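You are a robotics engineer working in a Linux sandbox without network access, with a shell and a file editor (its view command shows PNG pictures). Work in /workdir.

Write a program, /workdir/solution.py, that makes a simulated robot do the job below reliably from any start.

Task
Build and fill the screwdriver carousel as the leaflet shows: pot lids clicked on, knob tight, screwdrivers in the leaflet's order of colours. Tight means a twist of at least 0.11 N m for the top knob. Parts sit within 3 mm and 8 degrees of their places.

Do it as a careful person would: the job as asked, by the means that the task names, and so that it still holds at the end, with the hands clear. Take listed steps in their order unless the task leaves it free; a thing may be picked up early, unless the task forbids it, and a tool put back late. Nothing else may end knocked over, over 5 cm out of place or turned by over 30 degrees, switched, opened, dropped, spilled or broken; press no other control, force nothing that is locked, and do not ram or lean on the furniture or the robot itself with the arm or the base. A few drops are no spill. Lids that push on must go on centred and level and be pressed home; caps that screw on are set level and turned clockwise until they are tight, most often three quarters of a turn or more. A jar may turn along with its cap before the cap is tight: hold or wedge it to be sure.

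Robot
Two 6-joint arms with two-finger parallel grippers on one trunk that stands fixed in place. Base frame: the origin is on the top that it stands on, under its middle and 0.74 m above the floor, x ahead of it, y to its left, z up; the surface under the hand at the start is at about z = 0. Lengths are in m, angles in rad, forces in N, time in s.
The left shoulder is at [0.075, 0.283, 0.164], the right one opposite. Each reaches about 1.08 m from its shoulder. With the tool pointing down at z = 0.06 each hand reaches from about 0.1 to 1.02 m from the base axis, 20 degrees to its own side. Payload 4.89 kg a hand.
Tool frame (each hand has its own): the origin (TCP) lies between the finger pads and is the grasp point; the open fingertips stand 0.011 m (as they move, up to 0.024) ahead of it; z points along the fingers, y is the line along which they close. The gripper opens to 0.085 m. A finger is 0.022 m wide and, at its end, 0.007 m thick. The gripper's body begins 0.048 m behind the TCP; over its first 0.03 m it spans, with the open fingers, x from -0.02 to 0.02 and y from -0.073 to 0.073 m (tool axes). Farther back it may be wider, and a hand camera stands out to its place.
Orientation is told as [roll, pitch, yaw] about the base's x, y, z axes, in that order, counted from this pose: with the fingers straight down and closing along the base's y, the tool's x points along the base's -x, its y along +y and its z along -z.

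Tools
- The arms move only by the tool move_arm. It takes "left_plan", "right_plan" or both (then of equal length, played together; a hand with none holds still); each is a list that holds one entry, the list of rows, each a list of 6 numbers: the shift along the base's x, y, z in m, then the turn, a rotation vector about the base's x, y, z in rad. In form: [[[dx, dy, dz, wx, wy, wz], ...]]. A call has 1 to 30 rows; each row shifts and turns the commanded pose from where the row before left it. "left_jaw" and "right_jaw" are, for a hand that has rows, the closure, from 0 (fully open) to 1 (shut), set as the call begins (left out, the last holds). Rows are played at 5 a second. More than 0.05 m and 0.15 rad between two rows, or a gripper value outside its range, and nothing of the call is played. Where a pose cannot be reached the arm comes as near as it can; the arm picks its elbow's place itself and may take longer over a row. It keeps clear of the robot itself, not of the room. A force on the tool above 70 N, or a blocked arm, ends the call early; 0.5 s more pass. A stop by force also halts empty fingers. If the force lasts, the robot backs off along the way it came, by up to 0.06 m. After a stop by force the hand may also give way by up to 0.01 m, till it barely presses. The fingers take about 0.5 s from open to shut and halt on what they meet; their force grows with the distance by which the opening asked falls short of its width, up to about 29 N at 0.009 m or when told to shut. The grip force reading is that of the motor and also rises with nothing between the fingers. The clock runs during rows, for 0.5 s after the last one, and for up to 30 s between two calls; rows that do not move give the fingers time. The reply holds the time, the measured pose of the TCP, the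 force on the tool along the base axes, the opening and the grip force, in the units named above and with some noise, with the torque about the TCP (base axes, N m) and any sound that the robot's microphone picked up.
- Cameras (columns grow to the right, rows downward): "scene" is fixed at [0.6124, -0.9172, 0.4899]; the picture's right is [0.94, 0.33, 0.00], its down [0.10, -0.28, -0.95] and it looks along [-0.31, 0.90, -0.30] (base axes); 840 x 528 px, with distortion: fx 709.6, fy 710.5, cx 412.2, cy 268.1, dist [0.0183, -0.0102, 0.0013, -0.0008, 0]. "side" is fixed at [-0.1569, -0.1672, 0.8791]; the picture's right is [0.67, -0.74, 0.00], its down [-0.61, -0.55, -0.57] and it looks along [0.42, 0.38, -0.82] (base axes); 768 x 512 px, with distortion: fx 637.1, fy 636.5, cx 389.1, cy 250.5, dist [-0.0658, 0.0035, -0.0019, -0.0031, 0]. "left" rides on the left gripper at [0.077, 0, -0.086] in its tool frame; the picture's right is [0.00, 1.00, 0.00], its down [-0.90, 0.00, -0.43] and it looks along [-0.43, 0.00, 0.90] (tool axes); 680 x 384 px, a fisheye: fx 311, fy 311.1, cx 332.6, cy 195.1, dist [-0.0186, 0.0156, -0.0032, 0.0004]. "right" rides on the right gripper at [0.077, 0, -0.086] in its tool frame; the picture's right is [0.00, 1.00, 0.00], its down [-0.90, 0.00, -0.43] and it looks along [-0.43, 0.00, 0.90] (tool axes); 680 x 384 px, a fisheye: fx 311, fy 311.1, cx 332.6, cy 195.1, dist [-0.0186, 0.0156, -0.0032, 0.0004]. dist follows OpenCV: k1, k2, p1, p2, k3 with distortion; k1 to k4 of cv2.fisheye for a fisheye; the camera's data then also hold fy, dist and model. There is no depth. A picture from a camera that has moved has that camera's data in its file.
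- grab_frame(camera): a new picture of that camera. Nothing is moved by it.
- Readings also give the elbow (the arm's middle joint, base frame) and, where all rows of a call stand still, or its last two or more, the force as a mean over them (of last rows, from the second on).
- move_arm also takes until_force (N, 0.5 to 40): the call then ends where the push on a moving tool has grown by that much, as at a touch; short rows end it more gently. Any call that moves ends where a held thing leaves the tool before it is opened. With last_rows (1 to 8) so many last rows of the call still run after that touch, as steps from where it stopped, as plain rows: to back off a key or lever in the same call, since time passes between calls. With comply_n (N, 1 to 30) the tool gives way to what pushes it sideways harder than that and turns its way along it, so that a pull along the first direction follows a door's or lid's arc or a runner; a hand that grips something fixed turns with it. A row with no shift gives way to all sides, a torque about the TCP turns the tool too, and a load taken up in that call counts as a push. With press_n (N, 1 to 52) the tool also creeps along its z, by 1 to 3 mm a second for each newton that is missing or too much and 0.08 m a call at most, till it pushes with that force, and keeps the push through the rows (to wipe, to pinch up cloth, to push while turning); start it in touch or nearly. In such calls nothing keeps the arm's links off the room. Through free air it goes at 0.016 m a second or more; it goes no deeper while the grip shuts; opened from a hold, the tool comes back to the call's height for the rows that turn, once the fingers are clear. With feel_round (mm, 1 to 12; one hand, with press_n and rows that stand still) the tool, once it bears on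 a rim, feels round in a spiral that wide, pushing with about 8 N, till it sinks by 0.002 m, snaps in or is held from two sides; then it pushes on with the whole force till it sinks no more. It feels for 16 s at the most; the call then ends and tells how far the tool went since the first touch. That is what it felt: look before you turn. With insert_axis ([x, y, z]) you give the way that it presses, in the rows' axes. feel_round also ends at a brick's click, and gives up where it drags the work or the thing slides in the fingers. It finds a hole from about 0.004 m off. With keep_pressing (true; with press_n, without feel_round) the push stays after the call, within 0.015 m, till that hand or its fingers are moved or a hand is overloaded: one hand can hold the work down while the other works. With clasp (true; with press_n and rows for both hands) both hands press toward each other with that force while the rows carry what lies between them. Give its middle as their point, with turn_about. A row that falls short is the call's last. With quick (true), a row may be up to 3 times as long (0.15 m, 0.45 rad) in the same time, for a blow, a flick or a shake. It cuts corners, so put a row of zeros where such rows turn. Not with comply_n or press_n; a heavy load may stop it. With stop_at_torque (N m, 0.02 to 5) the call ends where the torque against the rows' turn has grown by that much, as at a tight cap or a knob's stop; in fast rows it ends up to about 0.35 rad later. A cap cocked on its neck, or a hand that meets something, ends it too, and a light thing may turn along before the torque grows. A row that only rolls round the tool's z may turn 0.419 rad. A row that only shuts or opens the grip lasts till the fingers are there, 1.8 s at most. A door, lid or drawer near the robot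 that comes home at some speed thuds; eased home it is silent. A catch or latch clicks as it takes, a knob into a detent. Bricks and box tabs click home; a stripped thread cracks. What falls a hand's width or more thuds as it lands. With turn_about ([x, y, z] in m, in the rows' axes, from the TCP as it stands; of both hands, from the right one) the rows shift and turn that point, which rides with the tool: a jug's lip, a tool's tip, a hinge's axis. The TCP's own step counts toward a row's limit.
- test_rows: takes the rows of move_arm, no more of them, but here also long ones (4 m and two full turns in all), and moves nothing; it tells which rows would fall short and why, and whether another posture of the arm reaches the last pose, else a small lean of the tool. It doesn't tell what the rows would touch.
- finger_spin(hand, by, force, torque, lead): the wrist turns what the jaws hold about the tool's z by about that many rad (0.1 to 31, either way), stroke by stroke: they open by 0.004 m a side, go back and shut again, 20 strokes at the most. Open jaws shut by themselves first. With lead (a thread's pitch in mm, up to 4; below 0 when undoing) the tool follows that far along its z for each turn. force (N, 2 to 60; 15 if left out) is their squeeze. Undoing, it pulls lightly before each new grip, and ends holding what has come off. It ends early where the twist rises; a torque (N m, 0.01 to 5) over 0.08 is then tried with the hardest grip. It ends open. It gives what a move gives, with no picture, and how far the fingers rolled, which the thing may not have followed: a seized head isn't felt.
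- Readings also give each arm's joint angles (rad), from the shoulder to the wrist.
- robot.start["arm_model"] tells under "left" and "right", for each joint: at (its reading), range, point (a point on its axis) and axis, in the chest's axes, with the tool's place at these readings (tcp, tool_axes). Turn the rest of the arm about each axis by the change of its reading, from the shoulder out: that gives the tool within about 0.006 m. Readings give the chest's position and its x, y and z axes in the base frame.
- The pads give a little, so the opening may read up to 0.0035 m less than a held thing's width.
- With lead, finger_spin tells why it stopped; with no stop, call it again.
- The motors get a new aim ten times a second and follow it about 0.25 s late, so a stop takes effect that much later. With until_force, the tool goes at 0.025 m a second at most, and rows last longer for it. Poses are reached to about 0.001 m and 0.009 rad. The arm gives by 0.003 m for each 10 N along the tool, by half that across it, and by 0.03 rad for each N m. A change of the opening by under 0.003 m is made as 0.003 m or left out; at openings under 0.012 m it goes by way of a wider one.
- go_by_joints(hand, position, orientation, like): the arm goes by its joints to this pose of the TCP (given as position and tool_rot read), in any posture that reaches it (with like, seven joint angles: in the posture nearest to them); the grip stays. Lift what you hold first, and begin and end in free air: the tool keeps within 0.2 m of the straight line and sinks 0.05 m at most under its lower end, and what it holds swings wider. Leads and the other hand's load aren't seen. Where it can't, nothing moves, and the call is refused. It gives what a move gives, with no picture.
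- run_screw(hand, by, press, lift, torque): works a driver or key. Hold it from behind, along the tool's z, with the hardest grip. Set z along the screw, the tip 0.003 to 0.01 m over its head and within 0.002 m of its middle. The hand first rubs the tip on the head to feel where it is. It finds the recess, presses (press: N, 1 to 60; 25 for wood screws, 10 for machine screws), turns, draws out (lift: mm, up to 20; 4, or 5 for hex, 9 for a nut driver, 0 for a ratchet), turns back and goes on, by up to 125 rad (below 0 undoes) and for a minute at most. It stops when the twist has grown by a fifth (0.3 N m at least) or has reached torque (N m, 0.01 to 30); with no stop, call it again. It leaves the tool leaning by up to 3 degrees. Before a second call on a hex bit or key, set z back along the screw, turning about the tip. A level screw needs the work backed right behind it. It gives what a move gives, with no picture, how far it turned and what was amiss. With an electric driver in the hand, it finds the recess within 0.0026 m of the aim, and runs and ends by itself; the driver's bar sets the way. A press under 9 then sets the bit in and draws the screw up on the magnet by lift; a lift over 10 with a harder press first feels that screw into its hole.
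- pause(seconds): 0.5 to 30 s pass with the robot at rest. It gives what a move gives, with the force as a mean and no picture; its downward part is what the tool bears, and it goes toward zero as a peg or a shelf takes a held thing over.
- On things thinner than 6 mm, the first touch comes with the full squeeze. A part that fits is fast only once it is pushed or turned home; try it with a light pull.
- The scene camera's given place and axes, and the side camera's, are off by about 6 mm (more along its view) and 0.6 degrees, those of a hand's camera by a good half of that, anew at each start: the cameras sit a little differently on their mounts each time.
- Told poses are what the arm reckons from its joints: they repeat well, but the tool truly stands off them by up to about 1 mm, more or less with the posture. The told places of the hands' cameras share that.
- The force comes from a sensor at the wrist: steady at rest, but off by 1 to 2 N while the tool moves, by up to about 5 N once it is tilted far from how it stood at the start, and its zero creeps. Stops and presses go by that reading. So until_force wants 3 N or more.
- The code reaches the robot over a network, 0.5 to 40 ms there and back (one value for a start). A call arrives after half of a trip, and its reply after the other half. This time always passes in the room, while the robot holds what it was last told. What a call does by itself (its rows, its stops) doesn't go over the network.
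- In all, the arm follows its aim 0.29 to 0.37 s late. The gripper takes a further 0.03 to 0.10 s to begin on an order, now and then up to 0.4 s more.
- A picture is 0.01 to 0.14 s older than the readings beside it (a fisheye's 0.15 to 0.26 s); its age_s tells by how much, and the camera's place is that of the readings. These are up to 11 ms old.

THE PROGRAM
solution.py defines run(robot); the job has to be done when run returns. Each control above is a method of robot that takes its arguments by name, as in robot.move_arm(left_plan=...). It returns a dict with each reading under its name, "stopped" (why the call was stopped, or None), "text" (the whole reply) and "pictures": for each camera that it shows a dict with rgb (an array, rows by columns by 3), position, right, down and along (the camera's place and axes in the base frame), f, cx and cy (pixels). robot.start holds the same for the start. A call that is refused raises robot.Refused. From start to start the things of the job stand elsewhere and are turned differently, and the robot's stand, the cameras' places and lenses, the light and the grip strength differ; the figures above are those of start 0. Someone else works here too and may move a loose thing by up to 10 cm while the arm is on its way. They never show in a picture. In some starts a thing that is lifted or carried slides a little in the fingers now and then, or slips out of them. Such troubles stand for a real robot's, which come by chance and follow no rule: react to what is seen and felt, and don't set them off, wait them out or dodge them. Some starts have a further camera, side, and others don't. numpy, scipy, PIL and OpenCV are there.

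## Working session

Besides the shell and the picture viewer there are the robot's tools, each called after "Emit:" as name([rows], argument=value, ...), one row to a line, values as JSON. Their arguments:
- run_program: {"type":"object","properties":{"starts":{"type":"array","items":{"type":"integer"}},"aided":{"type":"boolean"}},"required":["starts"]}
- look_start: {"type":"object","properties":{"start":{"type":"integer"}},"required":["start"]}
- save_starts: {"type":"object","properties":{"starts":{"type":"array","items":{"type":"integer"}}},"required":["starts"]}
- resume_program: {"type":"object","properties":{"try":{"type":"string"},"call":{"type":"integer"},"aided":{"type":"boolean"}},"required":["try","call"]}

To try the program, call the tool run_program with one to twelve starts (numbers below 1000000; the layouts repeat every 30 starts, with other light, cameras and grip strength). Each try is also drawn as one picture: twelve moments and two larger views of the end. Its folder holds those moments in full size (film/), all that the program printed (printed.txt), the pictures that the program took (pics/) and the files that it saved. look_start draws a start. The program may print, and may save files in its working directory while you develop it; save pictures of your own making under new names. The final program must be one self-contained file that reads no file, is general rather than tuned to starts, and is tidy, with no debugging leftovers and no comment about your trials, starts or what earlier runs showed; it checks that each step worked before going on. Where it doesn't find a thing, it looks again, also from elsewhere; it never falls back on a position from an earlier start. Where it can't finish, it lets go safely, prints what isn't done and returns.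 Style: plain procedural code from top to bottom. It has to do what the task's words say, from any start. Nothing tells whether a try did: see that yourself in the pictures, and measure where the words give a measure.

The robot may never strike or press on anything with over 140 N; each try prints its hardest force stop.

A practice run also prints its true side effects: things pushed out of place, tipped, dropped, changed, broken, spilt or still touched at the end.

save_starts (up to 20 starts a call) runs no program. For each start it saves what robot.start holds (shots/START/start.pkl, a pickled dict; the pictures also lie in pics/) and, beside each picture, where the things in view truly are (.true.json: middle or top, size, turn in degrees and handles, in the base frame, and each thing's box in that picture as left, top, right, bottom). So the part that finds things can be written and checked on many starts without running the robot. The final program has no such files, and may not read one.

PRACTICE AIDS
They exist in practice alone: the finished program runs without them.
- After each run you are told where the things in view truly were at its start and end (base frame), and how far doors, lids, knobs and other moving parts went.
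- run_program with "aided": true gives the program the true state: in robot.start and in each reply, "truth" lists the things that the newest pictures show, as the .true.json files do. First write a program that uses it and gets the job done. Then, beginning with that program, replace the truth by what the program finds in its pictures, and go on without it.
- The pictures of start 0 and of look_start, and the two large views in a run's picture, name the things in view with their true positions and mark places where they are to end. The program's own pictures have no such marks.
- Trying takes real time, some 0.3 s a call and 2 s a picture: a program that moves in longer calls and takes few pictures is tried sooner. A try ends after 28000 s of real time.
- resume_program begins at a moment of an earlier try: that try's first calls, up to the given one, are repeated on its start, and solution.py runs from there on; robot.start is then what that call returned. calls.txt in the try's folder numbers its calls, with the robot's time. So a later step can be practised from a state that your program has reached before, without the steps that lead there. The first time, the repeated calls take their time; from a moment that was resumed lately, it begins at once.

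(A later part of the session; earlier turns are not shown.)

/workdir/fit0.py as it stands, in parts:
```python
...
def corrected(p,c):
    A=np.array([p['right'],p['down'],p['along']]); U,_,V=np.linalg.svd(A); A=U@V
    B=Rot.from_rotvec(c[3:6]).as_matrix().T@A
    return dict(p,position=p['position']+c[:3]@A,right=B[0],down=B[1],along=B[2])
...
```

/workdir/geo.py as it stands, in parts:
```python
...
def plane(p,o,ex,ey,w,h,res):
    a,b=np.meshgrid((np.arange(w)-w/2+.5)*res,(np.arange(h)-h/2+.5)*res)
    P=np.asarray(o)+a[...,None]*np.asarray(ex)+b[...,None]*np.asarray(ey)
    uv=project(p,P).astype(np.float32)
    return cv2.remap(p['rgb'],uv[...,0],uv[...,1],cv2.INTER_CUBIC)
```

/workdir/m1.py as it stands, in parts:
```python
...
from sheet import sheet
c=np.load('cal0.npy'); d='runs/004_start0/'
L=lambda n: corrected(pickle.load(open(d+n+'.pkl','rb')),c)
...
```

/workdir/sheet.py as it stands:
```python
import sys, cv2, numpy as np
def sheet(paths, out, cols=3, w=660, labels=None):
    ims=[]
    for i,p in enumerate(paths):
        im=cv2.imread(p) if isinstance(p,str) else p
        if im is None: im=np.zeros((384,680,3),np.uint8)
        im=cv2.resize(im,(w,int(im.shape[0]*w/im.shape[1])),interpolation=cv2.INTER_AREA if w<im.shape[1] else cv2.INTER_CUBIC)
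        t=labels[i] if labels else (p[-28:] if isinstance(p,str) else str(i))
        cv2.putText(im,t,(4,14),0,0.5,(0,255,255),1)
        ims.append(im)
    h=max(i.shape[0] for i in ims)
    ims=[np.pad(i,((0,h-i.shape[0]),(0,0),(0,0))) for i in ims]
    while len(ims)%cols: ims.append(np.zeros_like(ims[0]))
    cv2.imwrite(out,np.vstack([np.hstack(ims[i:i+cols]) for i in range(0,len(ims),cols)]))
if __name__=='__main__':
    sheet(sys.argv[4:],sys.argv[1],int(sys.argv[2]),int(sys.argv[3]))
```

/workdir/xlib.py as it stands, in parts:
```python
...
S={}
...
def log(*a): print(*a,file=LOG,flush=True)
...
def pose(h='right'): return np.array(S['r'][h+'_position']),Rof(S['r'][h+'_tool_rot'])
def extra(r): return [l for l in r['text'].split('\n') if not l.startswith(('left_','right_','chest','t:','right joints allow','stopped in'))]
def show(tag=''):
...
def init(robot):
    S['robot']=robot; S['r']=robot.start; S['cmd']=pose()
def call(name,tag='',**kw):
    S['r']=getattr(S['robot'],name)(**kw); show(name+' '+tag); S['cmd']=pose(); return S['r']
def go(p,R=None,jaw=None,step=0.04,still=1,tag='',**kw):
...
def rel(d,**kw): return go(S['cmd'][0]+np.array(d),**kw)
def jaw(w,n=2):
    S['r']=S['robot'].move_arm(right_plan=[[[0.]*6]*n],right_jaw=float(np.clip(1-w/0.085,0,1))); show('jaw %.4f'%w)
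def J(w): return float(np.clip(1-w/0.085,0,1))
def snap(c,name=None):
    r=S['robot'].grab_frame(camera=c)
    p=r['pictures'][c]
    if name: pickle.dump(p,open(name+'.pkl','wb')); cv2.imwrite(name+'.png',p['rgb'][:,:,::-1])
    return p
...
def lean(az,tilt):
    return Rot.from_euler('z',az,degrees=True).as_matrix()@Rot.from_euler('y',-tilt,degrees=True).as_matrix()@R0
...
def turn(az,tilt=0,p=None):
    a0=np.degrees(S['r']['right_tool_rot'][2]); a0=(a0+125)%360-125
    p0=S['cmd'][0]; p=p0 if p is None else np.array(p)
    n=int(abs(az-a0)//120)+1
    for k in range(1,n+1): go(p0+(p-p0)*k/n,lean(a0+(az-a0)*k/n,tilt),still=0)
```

```bash
cd /workdir && cat > lg.sh <<'E'
grep -v "^go .* F \[-\?[01]\.., -\?[01]\.., -\?[01]\..\].*[0-9]  $" $1/log.txt | grep -v "^jaw 0.0[1-9]" | sed 's/; the commanded.*//; s/ T \[[^]]*\]//; s/\(part z 0\.....\)[0-9]*/\1/' | cut -c1-260
E
sh lg.sh runs/011*; cd runs/011*; python3 ../../sheet.py ../../v/a.png 3 560 tt.png pe.png l0c.png l2d.png cola.png colb.png disca.png discb.png kb.png
```

```text
jaw 0.0000 t 20.9 [260.4 423.9  26.2] [ -0.2 -27.8 124.8] F [-1.0, 0.4, -0.5] w 0.0333 28.2  
go  [284.4 106.3  34.2] {'until_force': 5} t 33.2 [284.5 105.9  38.3] [ -0.2 -28.1  90.2] F [-0.7, 0.6, 0.6] w 0.0329 28.2 stopped in row 4 (right hand): TOUCH
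part z 0.0121
jaw 0.0000 t 43.4 [446.8  76.8  31.5] [  0.1 -28.2  51.8] F [0.4, -0.6, 0.2] w 0.0269 28.9  
go  [283.8 107.5 141.5]  t 50.4 [284.2 107.2 141.3] [ -0.2 -27.9  89.8] F [3.1, 1.3, -0.1] w 0.0269 28.9  
go  [283.8 107.5  55.5]  t 53.5 [284.  107.4  55.9] [ -0.2 -28.   89.7] F [3.0, 2.2, 0.0] w 0.0269 28.7  
go  [283.8 107.5  48.5] {'until_force': 5} t 55.0 [284.1 107.2  52.3] [ -0.1 -28.1  89.7] F [0.2, 0.3, 0.5] w 0.0269 28.4 stopped in row 5 (right hand): TOUCH
part z 0.0207
jaw 0.0000 t 66.2 [336.8 -20.   34.8] [ -0.2  -0.2 145.8] F [-0.2, -0.5, 0.9] w 0.0273 28.3  
go  [321.8  90.3  54.8] {'until_force': 6} t 72.9 [320.8  90.2  59.2] [ -0.4   0.  149.7] F [-0.1, 0.1, 0.5] w 0.0273 28.9 stopped in row 6 (right hand): TOUCH
part z 0.0244
jaw 0.0000 t 81.8 [204.    0.8  34.1] [ -0.4   0.1 145.6] F [0.3, -0.1, 0.5] w 0.028 28.8  
go  [245.8  89.3  54.1] {'until_force': 6} t 90.8 [246.5  89.5  58.2] [-0.3  0.  30.1] F [-0.3, -0.3, 0.6] w 0.028 29.1 stopped in row 6 (right hand): TOUCH
part z 0.0241
jaw 0.0000 t 103.5 [121.9 147.7  34.3] [ -0.4  -0.1 180. ] F [-0.1, 0.0, 0.5] w 0.0273 28.4  
go  [284.3 154.   54.3] {'until_force': 6} t 118.1 [284.6 153.5  59. ] [ -0.2   0.  -90.1] F [0.2, -0.1, 1.6] w 0.0273 28.9 stopped in row 6 (right hand): TOUCH
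part z 0.0247
jaw 0.0000 t 134.6 [158.7 -66.1  26.3] [ -0.2  -0.2 179.7] F [-0.1, -0.6, 1.3] w 0.0308 28.7  
go  [320.9  90.1  66.3] {'until_force': 5} t 141.6 [319.9  90.5  72. ] [ -0.3  -0.2 149.9] F [-0.1, -0.6, 1.9] w 0.0308 28.6 stopped in row 6 (right hand): TOUCH
part z 0.0456
go  [319.9  90.5  70. ]  t 142.8 [320.   90.6  71.8] [ -0.4  -0.2 149.9] F [0.1, -0.6, 4.6] w 0.0308 28.5  
part z 0.0455
go  [319.9  90.5  68. ]  t 143.8 [320.3  90.9  71.3] [ -0.4  -0.2 149.9] F [-0.2, -0.8, 8.9] w 0.0308 29.7  
part z 0.045
go  [319.9  90.5  66. ]  t 144.9 [320.3  90.9  71.1] [ -0.5  -0.1 149.9] F [0.4, -1.0, 12.2] w 0.0308 28.9  
part z 0.0447
go  [319.9  90.5  64. ]  t 145.9 [320.9  91.1  70.7] [ -0.5  -0.1 149.9] F [-0.1, -2.0, 17.3] w 0.0308 29.3  
part z 0.0443
go  [319.9  90.5  62. ]  t 147.0 [321.   91.1  69.7] [ -0.6  -0.1 149.9] F [-0.5, -1.1, 19.2] w 0.0308 29.2  ['heard: snap']
part z 0.0433
go  [321.   91.1  69.7]  t 148.1 [320.9  90.8  70.3] [ -0.3  -0.1 149.9] F [1.0, -0.6, 3.2] w 0.0308 28.4  
jaw 0.0000 t 157.3 [133.    0.1  25.3] [ -0.2  -0.1 180. ] F [0.0, 0.2, 0.5] w 0.0304 28.8  
go  [245.9  90.2  65.3] {'until_force': 5} t 167.6 [245.2  91.5  74. ] [-0.4 -0.3 30. ] F [-0.7, -0.4, 2.3] w 0.0304 28.9 stopped in row 4 (right hand): TOUCH
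part z 0.0486
go  [245.2  91.5  72. ]  t 168.7 [245.3  91.6  73.7] [-0.4 -0.4 30. ] F [-0.7, -0.5, 4.8] w 0.0304 28.9  
part z 0.0484
go  [245.2  91.5  70. ]  t 169.7 [245.1  91.1  73. ] [-0.3 -0.5 30. ] F [-0.5, -0.3, 8.7] w 0.0304 28.4  
part z 0.0476
go  [245.2  91.5  68. ]  t 170.8 [245.3  91.6  72.8] [-0.4 -0.4 30. ] F [-1.9, -1.8, 12.5] w 0.0304 28.5  
part z 0.0475
go  [245.2  91.5  66. ]  t 171.8 [245.3  91.   71.7] [-0.5 -0.3 30. ] F [-3.5, -2.8, 15.7] w 0.0304 29.1  
part z 0.0464
go  [245.2  91.5  64. ]  t 172.9 [245.3  91.6  70.7] [-0.5 -0.3 30. ] F [-3.6, -3.3, 18.8] w 0.0304 29.1  
part z 0.0453
go  [245.2  91.5  62. ]  t 174.0 [245.1  91.4  69.7] [-0.5 -0.3 30. ] F [-4.4, -3.0, 21.0] w 0.0304 28.6  
part z 0.0443
go  [245.2  91.5  60. ]  t 175.0 [245.   91.8  68.8] [-0.6 -0.3 30. ] F [-3.6, -4.0, 22.9] w 0.0304 29.2  
part z 0.0435
go  [245.2  91.5  58. ]  t 176.1 [245.7  91.3  65.7] [-0.5 -0.3 30. ] F [-2.7, -2.4, 21.5] w 0.0304 28.8  
part z 0.0403
go  [245.7  91.3  65.7]  t 177.2 [245.7  90.8  67. ] [-0.2 -0.1 30. ] F [-1.3, 0.2, 5.3] w 0.0304 28.5  
jaw 0.0000 t 189.8 [117.5  54.4  25.3] [ -0.5  -0.1 179.8] F [-0.3, -0.4, 0.6] w 0.0304 28.4  
go  [285.4 156.   65.3] {'until_force': 5} t 204.2 [284.9 155.7  70.5] [ -0.5  -0.1 -90. ] F [-0.4, -0.7, 0.9] w 0.0304 28.5 stopped in row 6 (right hand): TOUCH
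part z 0.0451
go  [284.9 155.7  68.5]  t 205.3 [285.1 156.   70.3] [ -0.4  -0.1 -90. ] F [-0.2, -0.2, 4.0] w 0.0304 29.1  
part z 0.045
go  [284.9 155.7  66.5]  t 206.4 [285.2 156.3  70.2] [ -0.4  -0.1 -90. ] F [-0.2, -0.6, 7.0] w 0.0304 28.7  
part z 0.0448
go  [284.9 155.7  64.5]  t 207.4 [285.1 156.1  70.1] [ -0.3   0.1 -90. ] F [0.0, 0.0, 11.1] w 0.0304 28.8  
part z 0.0447
go  [284.9 155.7  62.5]  t 208.5 [285.1 156.7  69.8] [ -0.3   0.1 -90. ] F [-0.3, -1.4, 16.0] w 0.0304 28.5  
part z 0.0445
go  [284.9 155.7  60.5]  t 209.6 [285.6 156.9  69.5] [ -0.3   0.2 -90. ] F [-1.0, -1.4, 20.0] w 0.0304 28.5  
part z 0.0442
go  [284.9 155.7  58.5]  t 210.6 [286.1 157.2  69.3] [ -0.2   0.3 -90. ] F [-1.1, -2.0, 22.1] w 0.0304 28.7  
part z 0.044
go  [284.9 155.7  56.5]  t 211.7 [285.7 157.3  67.3] [ -0.1   0.4 -90. ] F [-0.2, -1.1, 23.0] w 0.0304 28.8  
part z 0.0419
go  [284.9 155.7  54.5]  t 212.7 [285.7 157.6  65.2] [ -0.1   0.3 -90. ] F [-0.1, -0.4, 22.4] w 0.0308 28.9  
part z 0.0398
jaw 0.0000 t 227.1 [393.9 208.3  49.3] [-0.4 -0.1 90.1] F [-0.3, -0.2, -0.2] w 0.0203 28.8  
go  [283.2 111.5 159.3]  t 234.1 [283.5 111.4 160. ] [-0.9 -0.1 90.1] F [4.3, 0.1, 1.1] w 0.0203 28.4  
go  [283.2 111.5  99.3]  t 236.6 [283.8 111.2 100.1] [-0.6 -0.1 90.1] F [6.5, -1.1, 2.1] w 0.0203 28.8  
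go  [283.2 111.5  92.3] {'until_force': 5} t 238.0 [283.8 111.1  95.9] [-0.5 -0.1 90.1] F [2.5, 1.0, 0.1] w 0.0203 29.1 stopped in row 4 (right hand): TOUCH
part z 0.0466
jaw 0.0000 t 247.4 [413.4 355.4  34.4] [-0.5  0.1 90.1] F [-0.6, -0.6, 1.3] w 0.028 28.8  
go  [415.4 355.7 204. ]  t 249.3 [413.4 355.5 203.8] [-0.4  0.1 90.1] F [-0.5, -0.2, -2.1] w 0.028 28.8  
go  [282.  111.3 144.4]  t 254.9 [279.5 111.5 163.5] [-1.1 -0.1 90.1] F [-7.8, -11.2, 44.6] w 0.028 28.5  
go  [282.  111.3 133.4]  t 256.2 [279.3 111.8 163.5] [-1.4 -0.2 90.1] F [-0.7, -0.3, 3.6] w 0.028 28.8 stopped in row 3 (right hand): the force on the tool passed its limit at 73 N (the readings are from after the stop)
go  [282.  111.3 126.4] {'until_force': 5} t 257.4 [279.3 111.8 163.5] [-1.4 -0.1 90.1] F [-0.4, -0.5, -0.7] w 0.028 29.0 stopped in row 3 (right hand): TOUCH
part z 0.1291
go  [279.3 111.8 263.5]  t 260.1 [279.1 111.5 263.8] [-1.4 -0.1 90.1] F [-0.1, -0.3, -0.1] w 0.0403 0.1  ['stops so far: 1, the hardest at 73 N']
go  [491.8 -44.5 200. ]  t 262.4 [491.9 -45.  200.1] [-1.1 -0.2 30.2] F [-0.5, -0.1, -0.6] w 0.0403 0.0  ['stops so far: 1, the hardest at 73 N']
go  [491.8 -44.5  62. ]  t 264.2 [491.8 -44.8  62.3] [-1.2 -0.3 30.3] F [-0.2, -0.6, 0.3] w 0.0403 0.0  ['stops so far: 1, the hardest at 73 N']
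go  [491.8 -44.5  27. ]  t 265.7 [492.3 -44.5  27.2] [-1.2 -0.3 30.3] F [0.0, -0.5, 0.1] w 0.0403 0.0  ['stops so far: 1, the hardest at 73 N']
jaw 0.0000 t 267.0 [492.3 -44.5  27.3] [-1.2 -0.3 30.3] F [-0.4, -0.2, 0.5] w 0.0273 29.1  ['stops so far: 1, the hardest at 73 N']
go  [491.8 -44.5 197. ]  t 268.8 [491.7 -45.  197.4] [-1.2 -0.3 30.3] F [0.1, 0.2, -0.4] w 0.0273 28.8  ['stops so far: 1, the hardest at 73 N']
go  [284.2 112.  197.3]  t 271.1 [284.9 112.7 197.2] [-1.5 -0.3 89.8] F [-0.2, -0.5, -0.5] w 0.0273 28.8  ['stops so far: 1, the hardest at 73 N']
go  [284.2 112.  164.3]  t 272.3 [284.5 112.3 164.4] [-1.4 -0.3 90.3] F [-0.3, -0.3, 0.0] w 0.0273 28.9  ['stops so far: 1, the hardest at 73 N']
go  [284.2 112.  137.3] {'until_force': 4} t 274.2 [284.4 112.2 157.5] [-1.4 -0.3 90.2] F [-0.4, -0.9, 0.8] w 0.0273 29.0 stopped in row 6 (right hand): TOUCH
part z 0.1302 [-0.0003 -0.0004 -0.0273]
```

View /workdir/v/a.png

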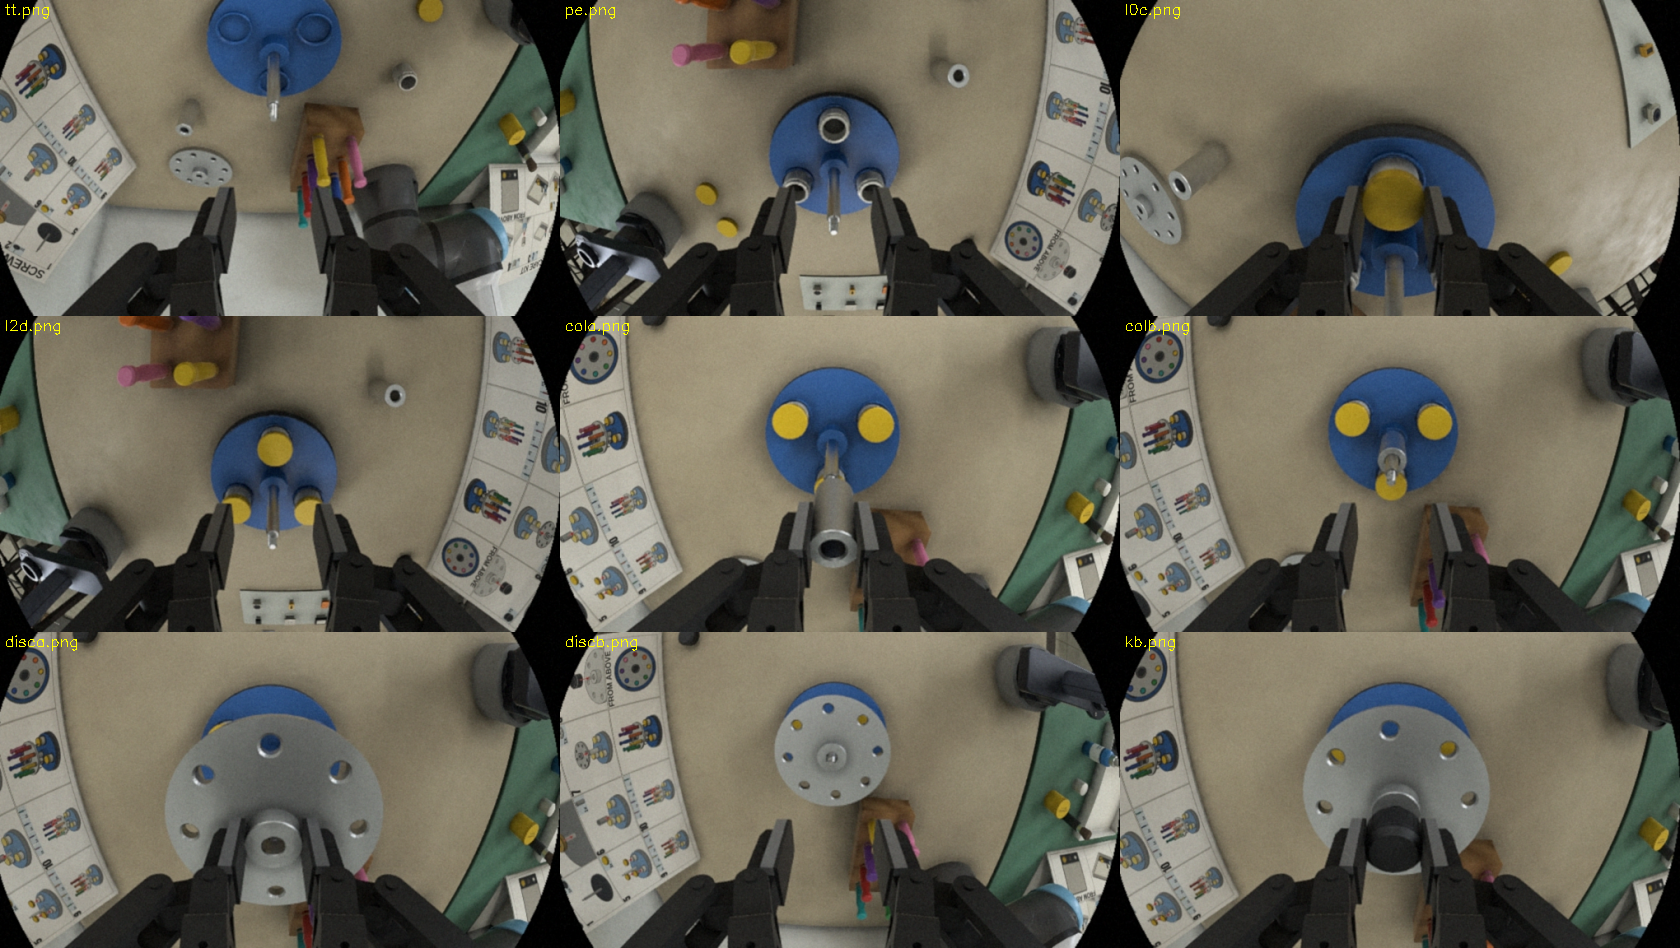

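```bash
cd /workdir && cat >> xlib.py <<'E'
def settle(p,R,tol=0.0003,n=8):
    for i in range(n):
        q,Q=pose(); d=np.array(p)-q; w=Rot.from_matrix(R@Q.T).as_rotvec()
        log('  settle',i,np.round(d*1e3,2),np.round(np.degrees(w),2))
        if np.linalg.norm(d[:2])<tol and np.linalg.norm(w[:2])<0.005: break
        g=1 if np.linalg.norm(d)>0.001 else 0.7
        S['r']=S['robot'].move_arm(right_plan=[[list(map(float,np.r_[d,w]*g)),[0.]*6]])
    S['cmd']=(np.array(p,float),R)
E
sed -i "s/'right joints allow','stopped in'/'right joints allow','stopped in','stops so far'/" xlib.py
cat > t1.py <<'E'
def run(robot):
    init(robot)
    F=np.array([.284,.1116,0]); R=lean(90,0)
    rel([0,0,.005]); settle(F+[0,0,.162],R)
    go(F+[0,0,.15],until_force=4,step=.002)
    rel([0,0,-.001])
    for k in range(4):
        r=call('finger_spin',hand='right',by=12.0,force=20,torque=0.15,lead=0.8)
        snap('right','k%d'%k)
    log(r)
E
cat xlib.py t1.py > solution.py
```

```text
(no output)
```

Emit:
resume_program(try="011_start0", call=175)

```text
start 0: the program ran to its end; ended at 453 s after 19 calls; force stops 1, the hardest at 73 N; side effects: none; picture: runs/012_start0/film.png
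truly, at the start (base frame, m): carousel foot middle [0.284, 0.112, 0.066], turned -91.0 degrees; thrust bearing middle [0.257, 0.428, 0.005], turned -68.0 degrees; lower turntable middle [0.45, 0.08, 0.013], turned -98.0 degrees; screw pot middle [0.204, 0.001, 0.012], turned -152.0 degrees; screw pot middle [0.124, 0.148, 0.012], turned 164.0 degrees; screw pot middle [0.338, -0.02, 0.012], turned 102.0 degrees; column middle [0.395, 0.209, 0.025], turned -65.0 degrees; holder disc middle [0.416, 0.356, 0.01], turned 137.0 degrees; red screwdriver middle [0.236, 0.311, 0.06], turned -94.0 degrees; orange screwdriver middle [0.189, 0.272, 0.06], turned -94.0 degrees; yellow screwdriver middle [0.229, 0.227, 0.06], turned -94.0 degrees; green screwdriver middle [0.195, 0.356, 0.06], turned -94.0 degrees; teal screwdriver middle [0.239, 0.352, 0.06], turned -94.0 degrees; blue screwdriver middle [0.192, 0.314, 0.06], turned -94.0 degrees; purple screwdriver middle [0.232, 0.269, 0.06], turned -94.0 degrees; pink screwdriver middle [0.185, 0.23, 0.06], turned -94.0 degrees
truly, at the end (base frame, m): carousel foot middle [0.284, 0.112, 0.066], turned -91.0 degrees; thrust bearing middle [0.284, 0.111, 0.017], turned -103.0 degrees; lower turntable middle [0.284, 0.111, 0.034], turned -62.0 degrees; screw pot middle [0.246, 0.091, 0.037], turned 90.0 degrees; screw pot middle [0.285, 0.155, 0.037], turned -107.0 degrees; screw pot middle [0.321, 0.089, 0.037], turned 101.0 degrees; column middle [0.284, 0.111, 0.072], turned -67.0 degrees; holder disc middle [0.284, 0.111, 0.106], turned 140.0 degrees; red screwdriver middle [0.236, 0.31, 0.06], turned -95.0 degrees; orange screwdriver middle [0.189, 0.272, 0.06], turned -95.0 degrees; yellow screwdriver middle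 [0.229, 0.226, 0.06], turned -95.0 degrees; green screwdriver middle [0.196, 0.356, 0.06], turned -95.0 degrees; teal screwdriver middle [0.24, 0.352, 0.06], turned -96.0 degrees; blue screwdriver middle [0.193, 0.314, 0.06], turned -95.0 degrees; purple screwdriver middle [0.233, 0.268, 0.06], turned -95.0 degrees; pink screwdriver middle [0.186, 0.23, 0.06], turned -95.0 degrees
```

```bash
cd /workdir && cut -c1-700 runs/012*/log.txt | head -24; cd runs/012*; python3 ../../sheet.py ../../v/a.png 2 560 k0.png k3.png
```

```text
go  [284.4 112.4 162.7]  t 275.3 [285.3 112.5 162.9] [-1.4 -0.3 90.2] F [-0.1, -0.5, -0.7] T [0.05, -0.02, 0.01] w 0.0273 28.6  
  settle 0 [-1.3 -0.9 -0.9] [-0.29  1.37 -0.18]
  settle 1 [ 0.2 -0.3  0.2] [ 0.23 -0.    0.27]
  settle 2 [ 0.   0.4 -0.5] [ 0.17  0.   -0.3 ]
  settle 3 [-0.1  0.7  0.8] [-0.29 -0.17  0.27]
  settle 4 [ 0.5 -0.5 -0.3] [ 0.17  0.   -0.3 ]
  settle 5 [ 0.5 -0.5 -0.3] [ 0.17  0.   -0.3 ]
  settle 6 [-1.1  0.3 -0.3] [ 0.23 -0.    0.27]
  settle 7 [ 0.5 -0.1  0.3] [-0.4   0.29  0.22]
go  [284.  111.6 150. ] {'until_force': 4} t 285.4 [284.4 111.7 157.4] [ 0.1 -0.3 90.2] F [0.8, -0.2, -1.0] T [0.01, -0.05, 0.01] w 0.0273 28.6 stopped in row 5 (right hand): TOUCH; the commanded pose now lies on the row's line, as far along as the tool got 
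go  [284.4 111.7 156.4]  t 286.4 [284.2 111.8 156.6] [ 0.2 -0.3 90.3] F [0.0, -0.1, 0.0] T [0.01, -0.04, 0.01] w 0.0273 28.6  
finger_spin  t 327.6 [284.4 111.9 154.9] [  0.3  -0.1 -57.9] F [0.0, -0.2, 0.3] T [0.02, 0.01, 0.0] w 0.0413 0.0  ['fingers rolled: 12.008', 'strokes: 5']
finger_spin  t 376.7 [284.3 111.4 153.4] [  0.7  -0.2 -25.1] F [-0.6, -0.1, -0.5] T [0.02, -0.08, 0.01] w 0.0413 0.0  ['fingers rolled: 12.008', 'strokes: 5']
finger_spin  t 426.1 [284.8 112.7 151.4] [ 0.2 -0.7  6.7] F [-0.2, 0.0, 0.2] T [-0.01, -0.03, 0.01] w 0.0413 0.0  ['fingers rolled: 12.008', 'strokes: 5']
finger_spin  t 452.8 [284.3 111.4 150.6] [  0.2  -0.4 -34.1] F [-0.1, 0.0, 0.3] T [-0.01, -0.01, 0.02] w 0.0409 0.1 the twist at the wrist rose to the torque asked for ['fingers rolled: 3.927', 'strokes: 4', 'stopped: the twist at the wrist rose to the torque asked for']
{'stopped': 'the twist at the wrist rose to the torque asked for', 'text': 't: 452.8\nleft_position: [0.0135, 0.1697, 0.7216]\nleft_tool_rot: [-0.003, 0.0, -1.201]\nleft_contact_force: [0.8, 0.0, -0.9]\nleft_mean force: [0.54, -0.02, -0.89]\nleft_wrist_torque: [0.03, 0.11, 0.02]\nleft_width: 0.0851\nleft_grip_force: 0.0\nleft_joint angles: [1.196, 0.0, 0.0, 0.298, 0.3, 1.567, -0.005]\nleft_elbow: [0.0541, 0.4169, 0.589]\nright_position: [0.2843, 0.1114, 0.1506]\nright_tool_rot: [0.004, -0.007, -0.596]\nright_contact_force: [-0.1, 0.0, 0.3]\nright_mean force: [-0.25, 0.03, 0.37]\nright_wrist_torque: [-0.01, -0.01, 0.02]\nright_width: 0.0409\nright_grip_force: 0.1\nright_joint angles: [0.939, 
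```

View /workdir/v/a.png

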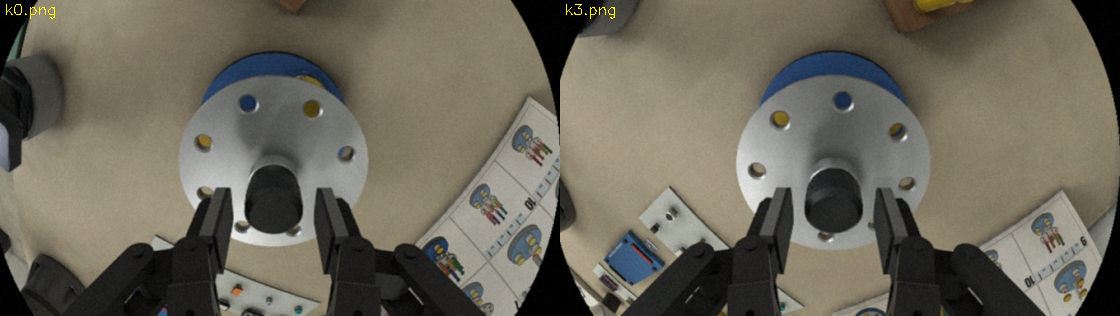

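```bash
cd /workdir && ls runs/012_start0/film && python3 - <<'E'
from fit0 import *
c=np.load('cal0.npy'); ims=[]
for f in ['runs/011_start0/discb.pkl','runs/011_start0/kb.pkl','runs/012_start0/k0.pkl','runs/012_start0/k3.pkl']:
    p=corrected(pickle.load(open(f,'rb')),c); A=np.array([.284,.1116,0])
    d=A-p['position']; d[2]=0; d/=np.linalg.norm(d); ex=np.cross(d,[0,0,1])
    im=plane(p,A-0.014*d+[0,0,.13],ex,[0,0,-1],400,640,0.000125)[:,:,::-1].copy()
    im=np.clip((im/255.)**0.5*255,0,255).astype(np.uint8)
    for z in range(95,170,5):
        y=320-(z-130)*8; cv2.line(im,(170,y),(230,y),(0,255,255),1); cv2.putText(im,str(z),(235,y+4),0,.4,(0,0,255))
    ims.append(im)
cv2.imwrite('v/a.png',np.hstack(ims))
E
```

```text
00_0s.png
01_25s.png
02_43s.png
03_68s.png
04_87s.png
05_111s.png
06_135s.png
07_168s.png
08_198s.png
09_245s.png
10_328s.png
11_453s.png
```

View /workdir/v/a.png

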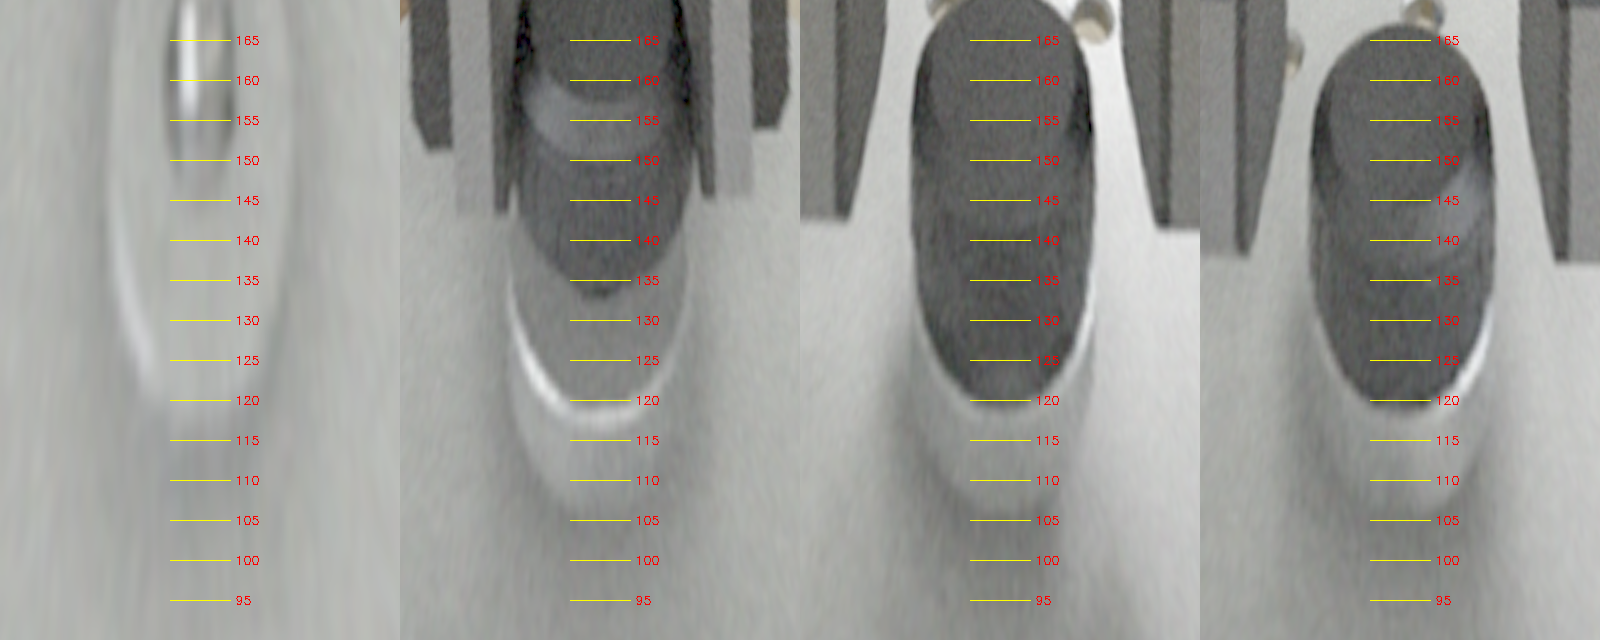

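```bash
cd /workdir && tail -2 runs/012_start0/calls.txt; cat > t1.py <<'E'
def U(a): return np.array([np.cos(np.radians(a)),np.sin(np.radians(a)),0])
def goc(p,R=None,**kw):
    S['cmd']=pose(); return go(p,R,**kw)
def run(robot):
    init(robot)
    F=np.array([.284,.1114,0])
    goc(F+[0,0,.147],lean(60,0)); jaw(0,3)
    for k in range(8):
        r=call('move_arm',right_plan=[[[0,0,0,0,0,-.04],[0.]*6,[0.]*6]])
    for k in range(3):
        r=call('move_arm',right_plan=[[[0,0,0,0,0,-.03]]*8],stop_at_torque=0.15,press_n=10)
    jaw(.04); goc(F+[0,0,.26],jaw=J(.024))
    SD=dict(green=((.1955,.356),140),yellow=((.229,.2262),-175),orange=((.189,.272),-130),red=((.236,.3105),-85))
    for n,(P,a) in SD.items():
        P=np.array([*P,0])
        turn(85,0,P+[0,0,.24]); goc(P+[0,0,.155],still=2,jaw=J(.024)); snap('right',n+'0')
        goc(P+[0,0,.112],step=.015); jaw(0); rel([0,0,.06],step=.015); rel([0,0,.125]); snap('right',n+'1')
        Q=F+.045*U(a); az=(a+90)%180-20 if 0 else (a+90+20)%180-20
        turn(az,0,Q+[0,0,.295]); goc(Q+[0,0,.216],lean(az,0),still=2); snap('right',n+'2')
        goc(Q+[0,0,.16],until_force=4,step=.005); snap('right',n+'3')
        jaw(.024); snap('right',n+'4'); rel([0,0,.07])
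    snap('scene','end')
E
cat xlib.py t1.py > solution.py
```

```text
193 452.8 s finger_spin
194 452.8 s grab_frame
```

Emit:
resume_program(try="012_start0", call=194)

```text
start 0: the program ran to its end; ended at 546 s after 80 calls; force stops 0; side effects: none; picture: runs/013_start0/film.png
truly, at the start (base frame, m): carousel foot middle [0.284, 0.112, 0.066], turned -91.0 degrees; thrust bearing middle [0.257, 0.428, 0.005], turned -68.0 degrees; lower turntable middle [0.45, 0.08, 0.013], turned -98.0 degrees; screw pot middle [0.204, 0.001, 0.012], turned -152.0 degrees; screw pot middle [0.124, 0.148, 0.012], turned 164.0 degrees; screw pot middle [0.338, -0.02, 0.012], turned 102.0 degrees; column middle [0.395, 0.209, 0.025], turned -65.0 degrees; holder disc middle [0.416, 0.356, 0.01], turned 137.0 degrees; red screwdriver middle [0.236, 0.311, 0.06], turned -94.0 degrees; orange screwdriver middle [0.189, 0.272, 0.06], turned -94.0 degrees; yellow screwdriver middle [0.229, 0.227, 0.06], turned -94.0 degrees; green screwdriver middle [0.195, 0.356, 0.06], turned -94.0 degrees; teal screwdriver middle [0.239, 0.352, 0.06], turned -94.0 degrees; blue screwdriver middle [0.192, 0.314, 0.06], turned -94.0 degrees; purple screwdriver middle [0.232, 0.269, 0.06], turned -94.0 degrees; pink screwdriver middle [0.185, 0.23, 0.06], turned -94.0 degrees
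truly, at the end (base frame, m): carousel foot middle [0.283, 0.11, 0.066], turned -87.0 degrees; lower turntable middle [0.283, 0.11, 0.034], turned -57.0 degrees; screw pot middle [0.247, 0.085, 0.037], turned 95.0 degrees; screw pot middle [0.281, 0.154, 0.037], turned -103.0 degrees; screw pot middle [0.322, 0.089, 0.037], turned 105.0 degrees; column middle [0.284, 0.11, 0.072], turned -62.0 degrees; holder disc middle [0.283, 0.11, 0.106], turned 142.0 degrees; red screwdriver middle [0.289, 0.066, 0.12], turned -169.0 degrees; orange screwdriver middle [0.469, -0.013, 0.007], turned 48.0 degrees; yellow screwdriver middle [0.205, 0.261, 0.051], turned 172.0 degrees; green screwdriver middle [0.054, -0.016, 0.007], turned -40.0 degrees; teal screwdriver middle [0.24, 0.352, 0.06], turned -96.0 degrees; blue screwdriver middle [0.193, 0.314, 0.06], turned -95.0 degrees; purple screwdriver middle [0.233, 0.268, 0.06], turned -95.0 degrees; pink screwdriver middle [0.185, 0.23, 0.06], turned -90.0 degrees; pot lid middle [0.281, 0.155, 0.051], turned 107.0 degrees
```

```bash
cd /workdir && head -15 runs/013*/log.txt | sed 's/; the commanded.*//' | cut -c1-220; sh lg.sh runs/013* | tail -n +14; cd runs/013*; python3 ../../sheet.py ../../v/a.png 3 600 green0.png green1.png green2.png green3.png green4.png red2.png red3.png red4.png end.png
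```

```text
go  [284.  111.4 147. ]  t 456.1 [284.2 111.6 147.2] [ 0.   0.  60.1] F [0.2, 0.3, 0.5] T [-0.05, 0.04, 0.02] w 0.0409 0.0  
jaw 0.0000 t 457.6 [284.2 111.5 147.2] [ 0.  0. 60.] F [0.0, -0.6, 1.0] T [0.05, -0.03, 0.02] w 0.028 29.0  
move_arm  t 458.8 [284.2 111.5 147.2] [ 0.  -0.1 58.2] F [-0.2, -0.8, 0.2] T [0.08, -0.05, 0.22] w 0.028 29.2  
move_arm  t 460.1 [284.2 111.5 147.2] [ 0.  -0.1 55.8] F [-0.3, -0.3, 0.4] T [0.01, -0.05, 0.21] w 0.028 28.8  
move_arm  t 461.4 [284.2 111.5 147.2] [ 0.  -0.1 53.6] F [-0.6, -0.3, 0.3] T [0.02, -0.1, 0.19] w 0.028 29.2  
move_arm  t 462.6 [284.2 111.6 147.2] [ 0.  -0.1 51.6] F [-0.1, -0.5, 0.3] T [0.06, -0.05, 0.31] w 0.028 29.1  
move_arm  t 463.9 [284.2 111.6 147.2] [ 0.  -0.1 48.9] F [0.1, 0.0, 0.3] T [-0.02, -0.01, 0.27] w 0.028 28.6  
move_arm  t 465.1 [284.2 111.6 147.2] [ 0.  -0.1 46.7] F [-0.5, -0.4, 0.1] T [0.02, -0.1, 0.25] w 0.0276 28.7  
move_arm  t 466.4 [284.2 111.6 147.2] [ 0.1 -0.1 44.6] F [-0.3, -0.3, 0.4] T [0.03, -0.06, 0.21] w 0.0276 28.6  
move_arm  t 467.6 [284.2 111.6 147.2] [ 0.1 -0.1 42.3] F [-0.5, -0.5, 0.4] T [0.06, -0.06, 0.27] w 0.0276 28.9  
move_arm  t 469.6 [285.1 112.1 146.1] [ 0.  -0.4 32.4] F [0.5, 0.7, 0.4] T [-0.03, -0.04, -0.18] w 0.0276 28.5 stopped in row 8 (right hand): the torque grew by the amount asked
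move_arm  t 470.7 [285.1 112.2 146.1] [-0.1 -0.5 31.6] F [-0.3, 0.2, 1.2] T [0.0, -0.11, -0.18] w 0.0276 28.5 stopped in row 3 (right hand): the torque grew by the amount asked
move_arm  t 471.7 [285.4 112.3 146. ] [-0.2 -0.6 30.3] F [0.8, 0.9, 0.6] T [-0.03, -0.04, -0.18] w 0.0276 28.6 stopped in row 3 (right hand): the torque grew by the amount asked
jaw 0.0400 t 473.0 [285.4 112.3 146. ] [-0.2 -0.6 30.8] F [-0.1, 0.1, 0.1] T [-0.02, 0.0, 0.02] w 0.0403 0.1  
go  [284.  111.4 260. ]  t 474.4 [283.  111.3 259.9] [-0.3 -0.4 30.8] F [-0.2, -0.1, 0.6] T [0.0, -0.03, 0.0] w 0.0234 0.1  
go  [249.5 140.3 160. ] {'until_force': 4} t 489.2 [249.5 140.6 208.8] [ 0.  -0.4 49.9] F [-0.5, 0.4, 1.8] w 0.0143 28.5 stopped in row 4 (right hand): TOUCH
jaw 0.0000 t 497.9 [229.1 226.5 112.7] [ 0.2  0.  85.3] F [-0.5, -0.3, 0.5] w 0.0143 28.5  
go  [239.2 107.5 160. ] {'until_force': 4} t 505.4 [238.6 107.5 208.9] [-0.1  0.  95. ] F [-0.1, -0.2, 1.2] w 0.0143 28.6 stopped in row 4 (right hand): TOUCH
jaw 0.0000 t 515.8 [189.1 272.4 112.3] [ 0.1  0.1 84.9] F [-0.7, -0.4, 0.6] w 0.0143 28.3  
go  [255.1  76.9 160. ] {'until_force': 4} t 524.1 [255.3  78.1 208.7] [ -0.2  -0.4 140. ] F [-0.3, -0.3, 1.7] w 0.0143 28.6 stopped in row 4 (right hand): TOUCH
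go  [255.3  78.1 278.7]  t 526.7 [254.9  77.2 278.3] [ -0.2  -0.4 140. ] F [-0.6, -0.7, 0.0] w 0.0241 0.1  ['heard: thud']
jaw 0.0000 t 533.2 [236.3 310.5 112.7] [ 0.2  0.3 84.8] F [-0.4, -0.3, 0.6] w 0.0143 28.6  
go  [287.9  66.6 160. ] {'until_force': 4} t 543.7 [288.7  66.3 171.3] [ 0.1 -0.2  5. ] F [-0.3, -0.7, 0.9] w 0.0143 29.0 stopped in row 12 (right hand): TOUCH
```

View /workdir/v/a.png

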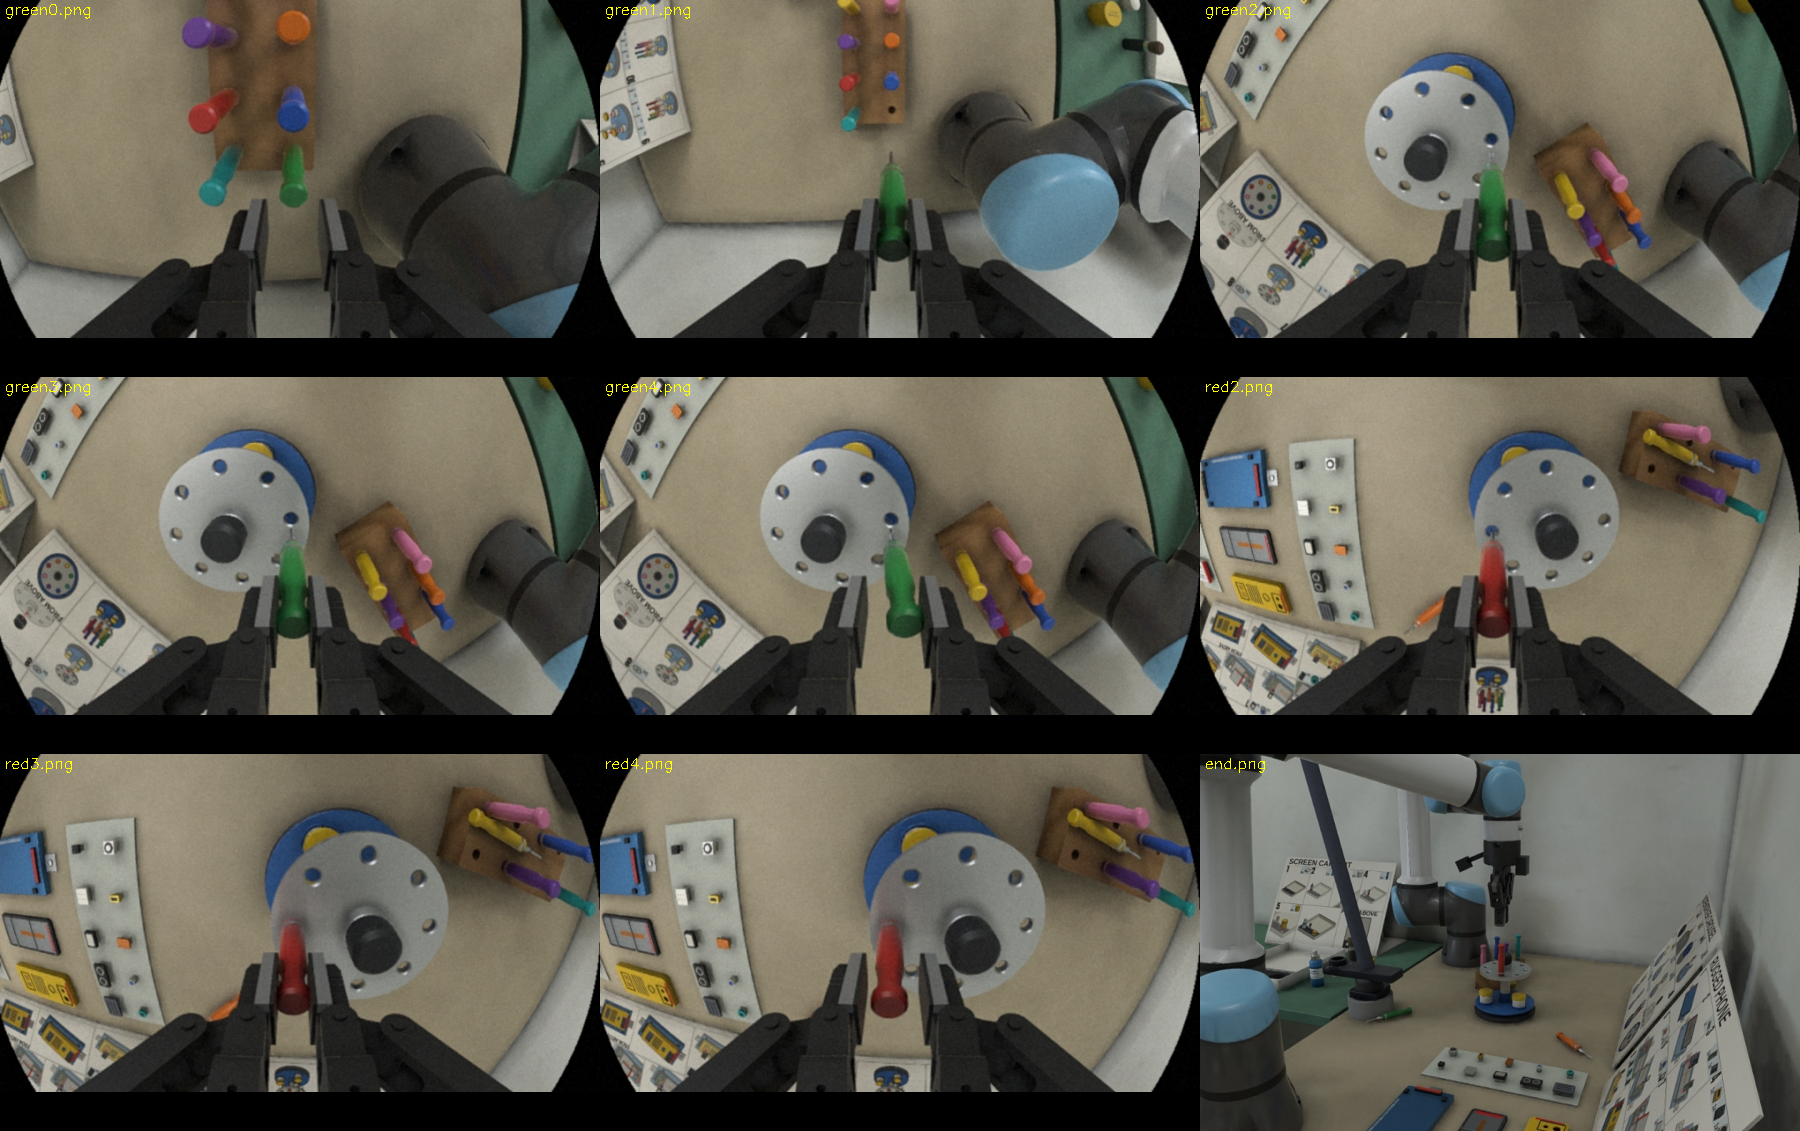

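```bash
cd /workdir && python3 - <<'E'
from fit0 import *
c=np.load('cal0.npy'); ims=[]
for f in ['012_start0/k3','013_start0/green2','013_start0/yellow2','013_start0/orange2','013_start0/red2']:
    p=corrected(pickle.load(open('runs/'+f+'.pkl','rb')),c); A=np.array([.284,.1114,0.104])
    im=plane(p,A,[1,0,0],[0,-1,0],360,360,0.0004)[:,:,::-1].copy()
    for k in range(8):
        a=np.radians(140+45*k); cv2.circle(im,(int(180+112.5*np.cos(a)),int(180-112.5*np.sin(a))),13,(0,0,255),1)
    ims.append(im)
cv2.imwrite('v/a.png',np.hstack(ims))
E
sed -n 195,210p runs/013_start0/calls.txt | tr '\n' ';'
```

```text
195 456.1 s move_arm;196 457.6 s move_arm;197 458.8 s move_arm;198 460.1 s move_arm;199 461.4 s move_arm;200 462.6 s move_arm;201 463.9 s move_arm;202 465.1 s move_arm;203 466.4 s move_arm;204 467.6 s move_arm;205 469.6 s move_arm;206 470.7 s move_arm;207 471.7 s move_arm;208 473.0 s move_arm;209 474.4 s move_arm;210 476.7 s move_arm;
```

View /workdir/v/a.png

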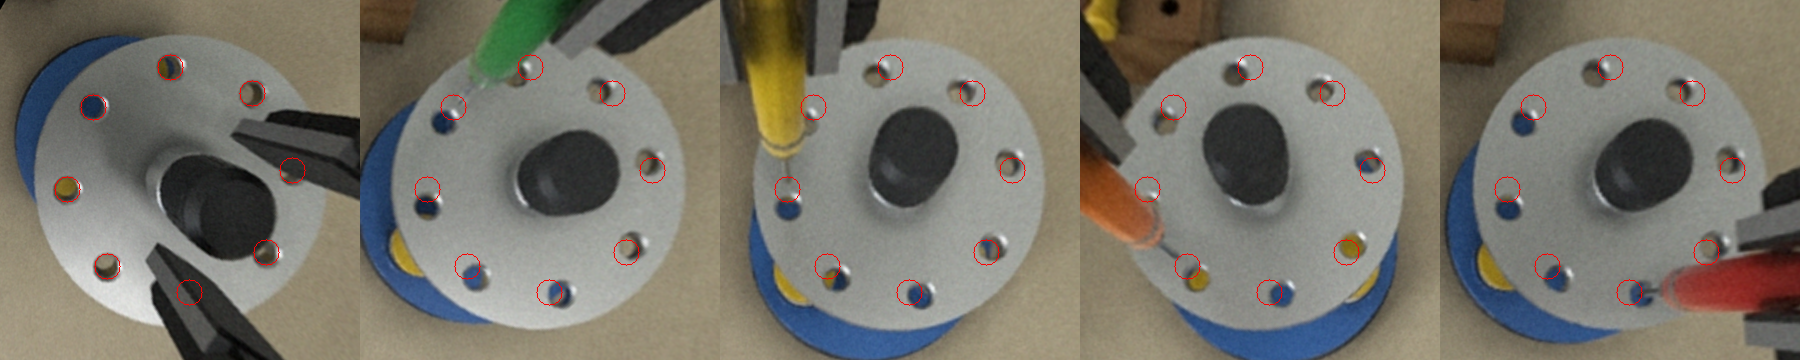

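```bash
cd /workdir && python3 - <<'E'
import pickle,cv2,numpy as np
from sheet import sheet
ims=[pickle.load(open(f'runs/006_start{s}/survey.pkl','rb'))[[1,5,4][s%3]]['rgb'][:,:,::-1].copy() for s in range(12)]
sheet(ims,'v/a.png',3,620)
E
```

```text
(no output)
```

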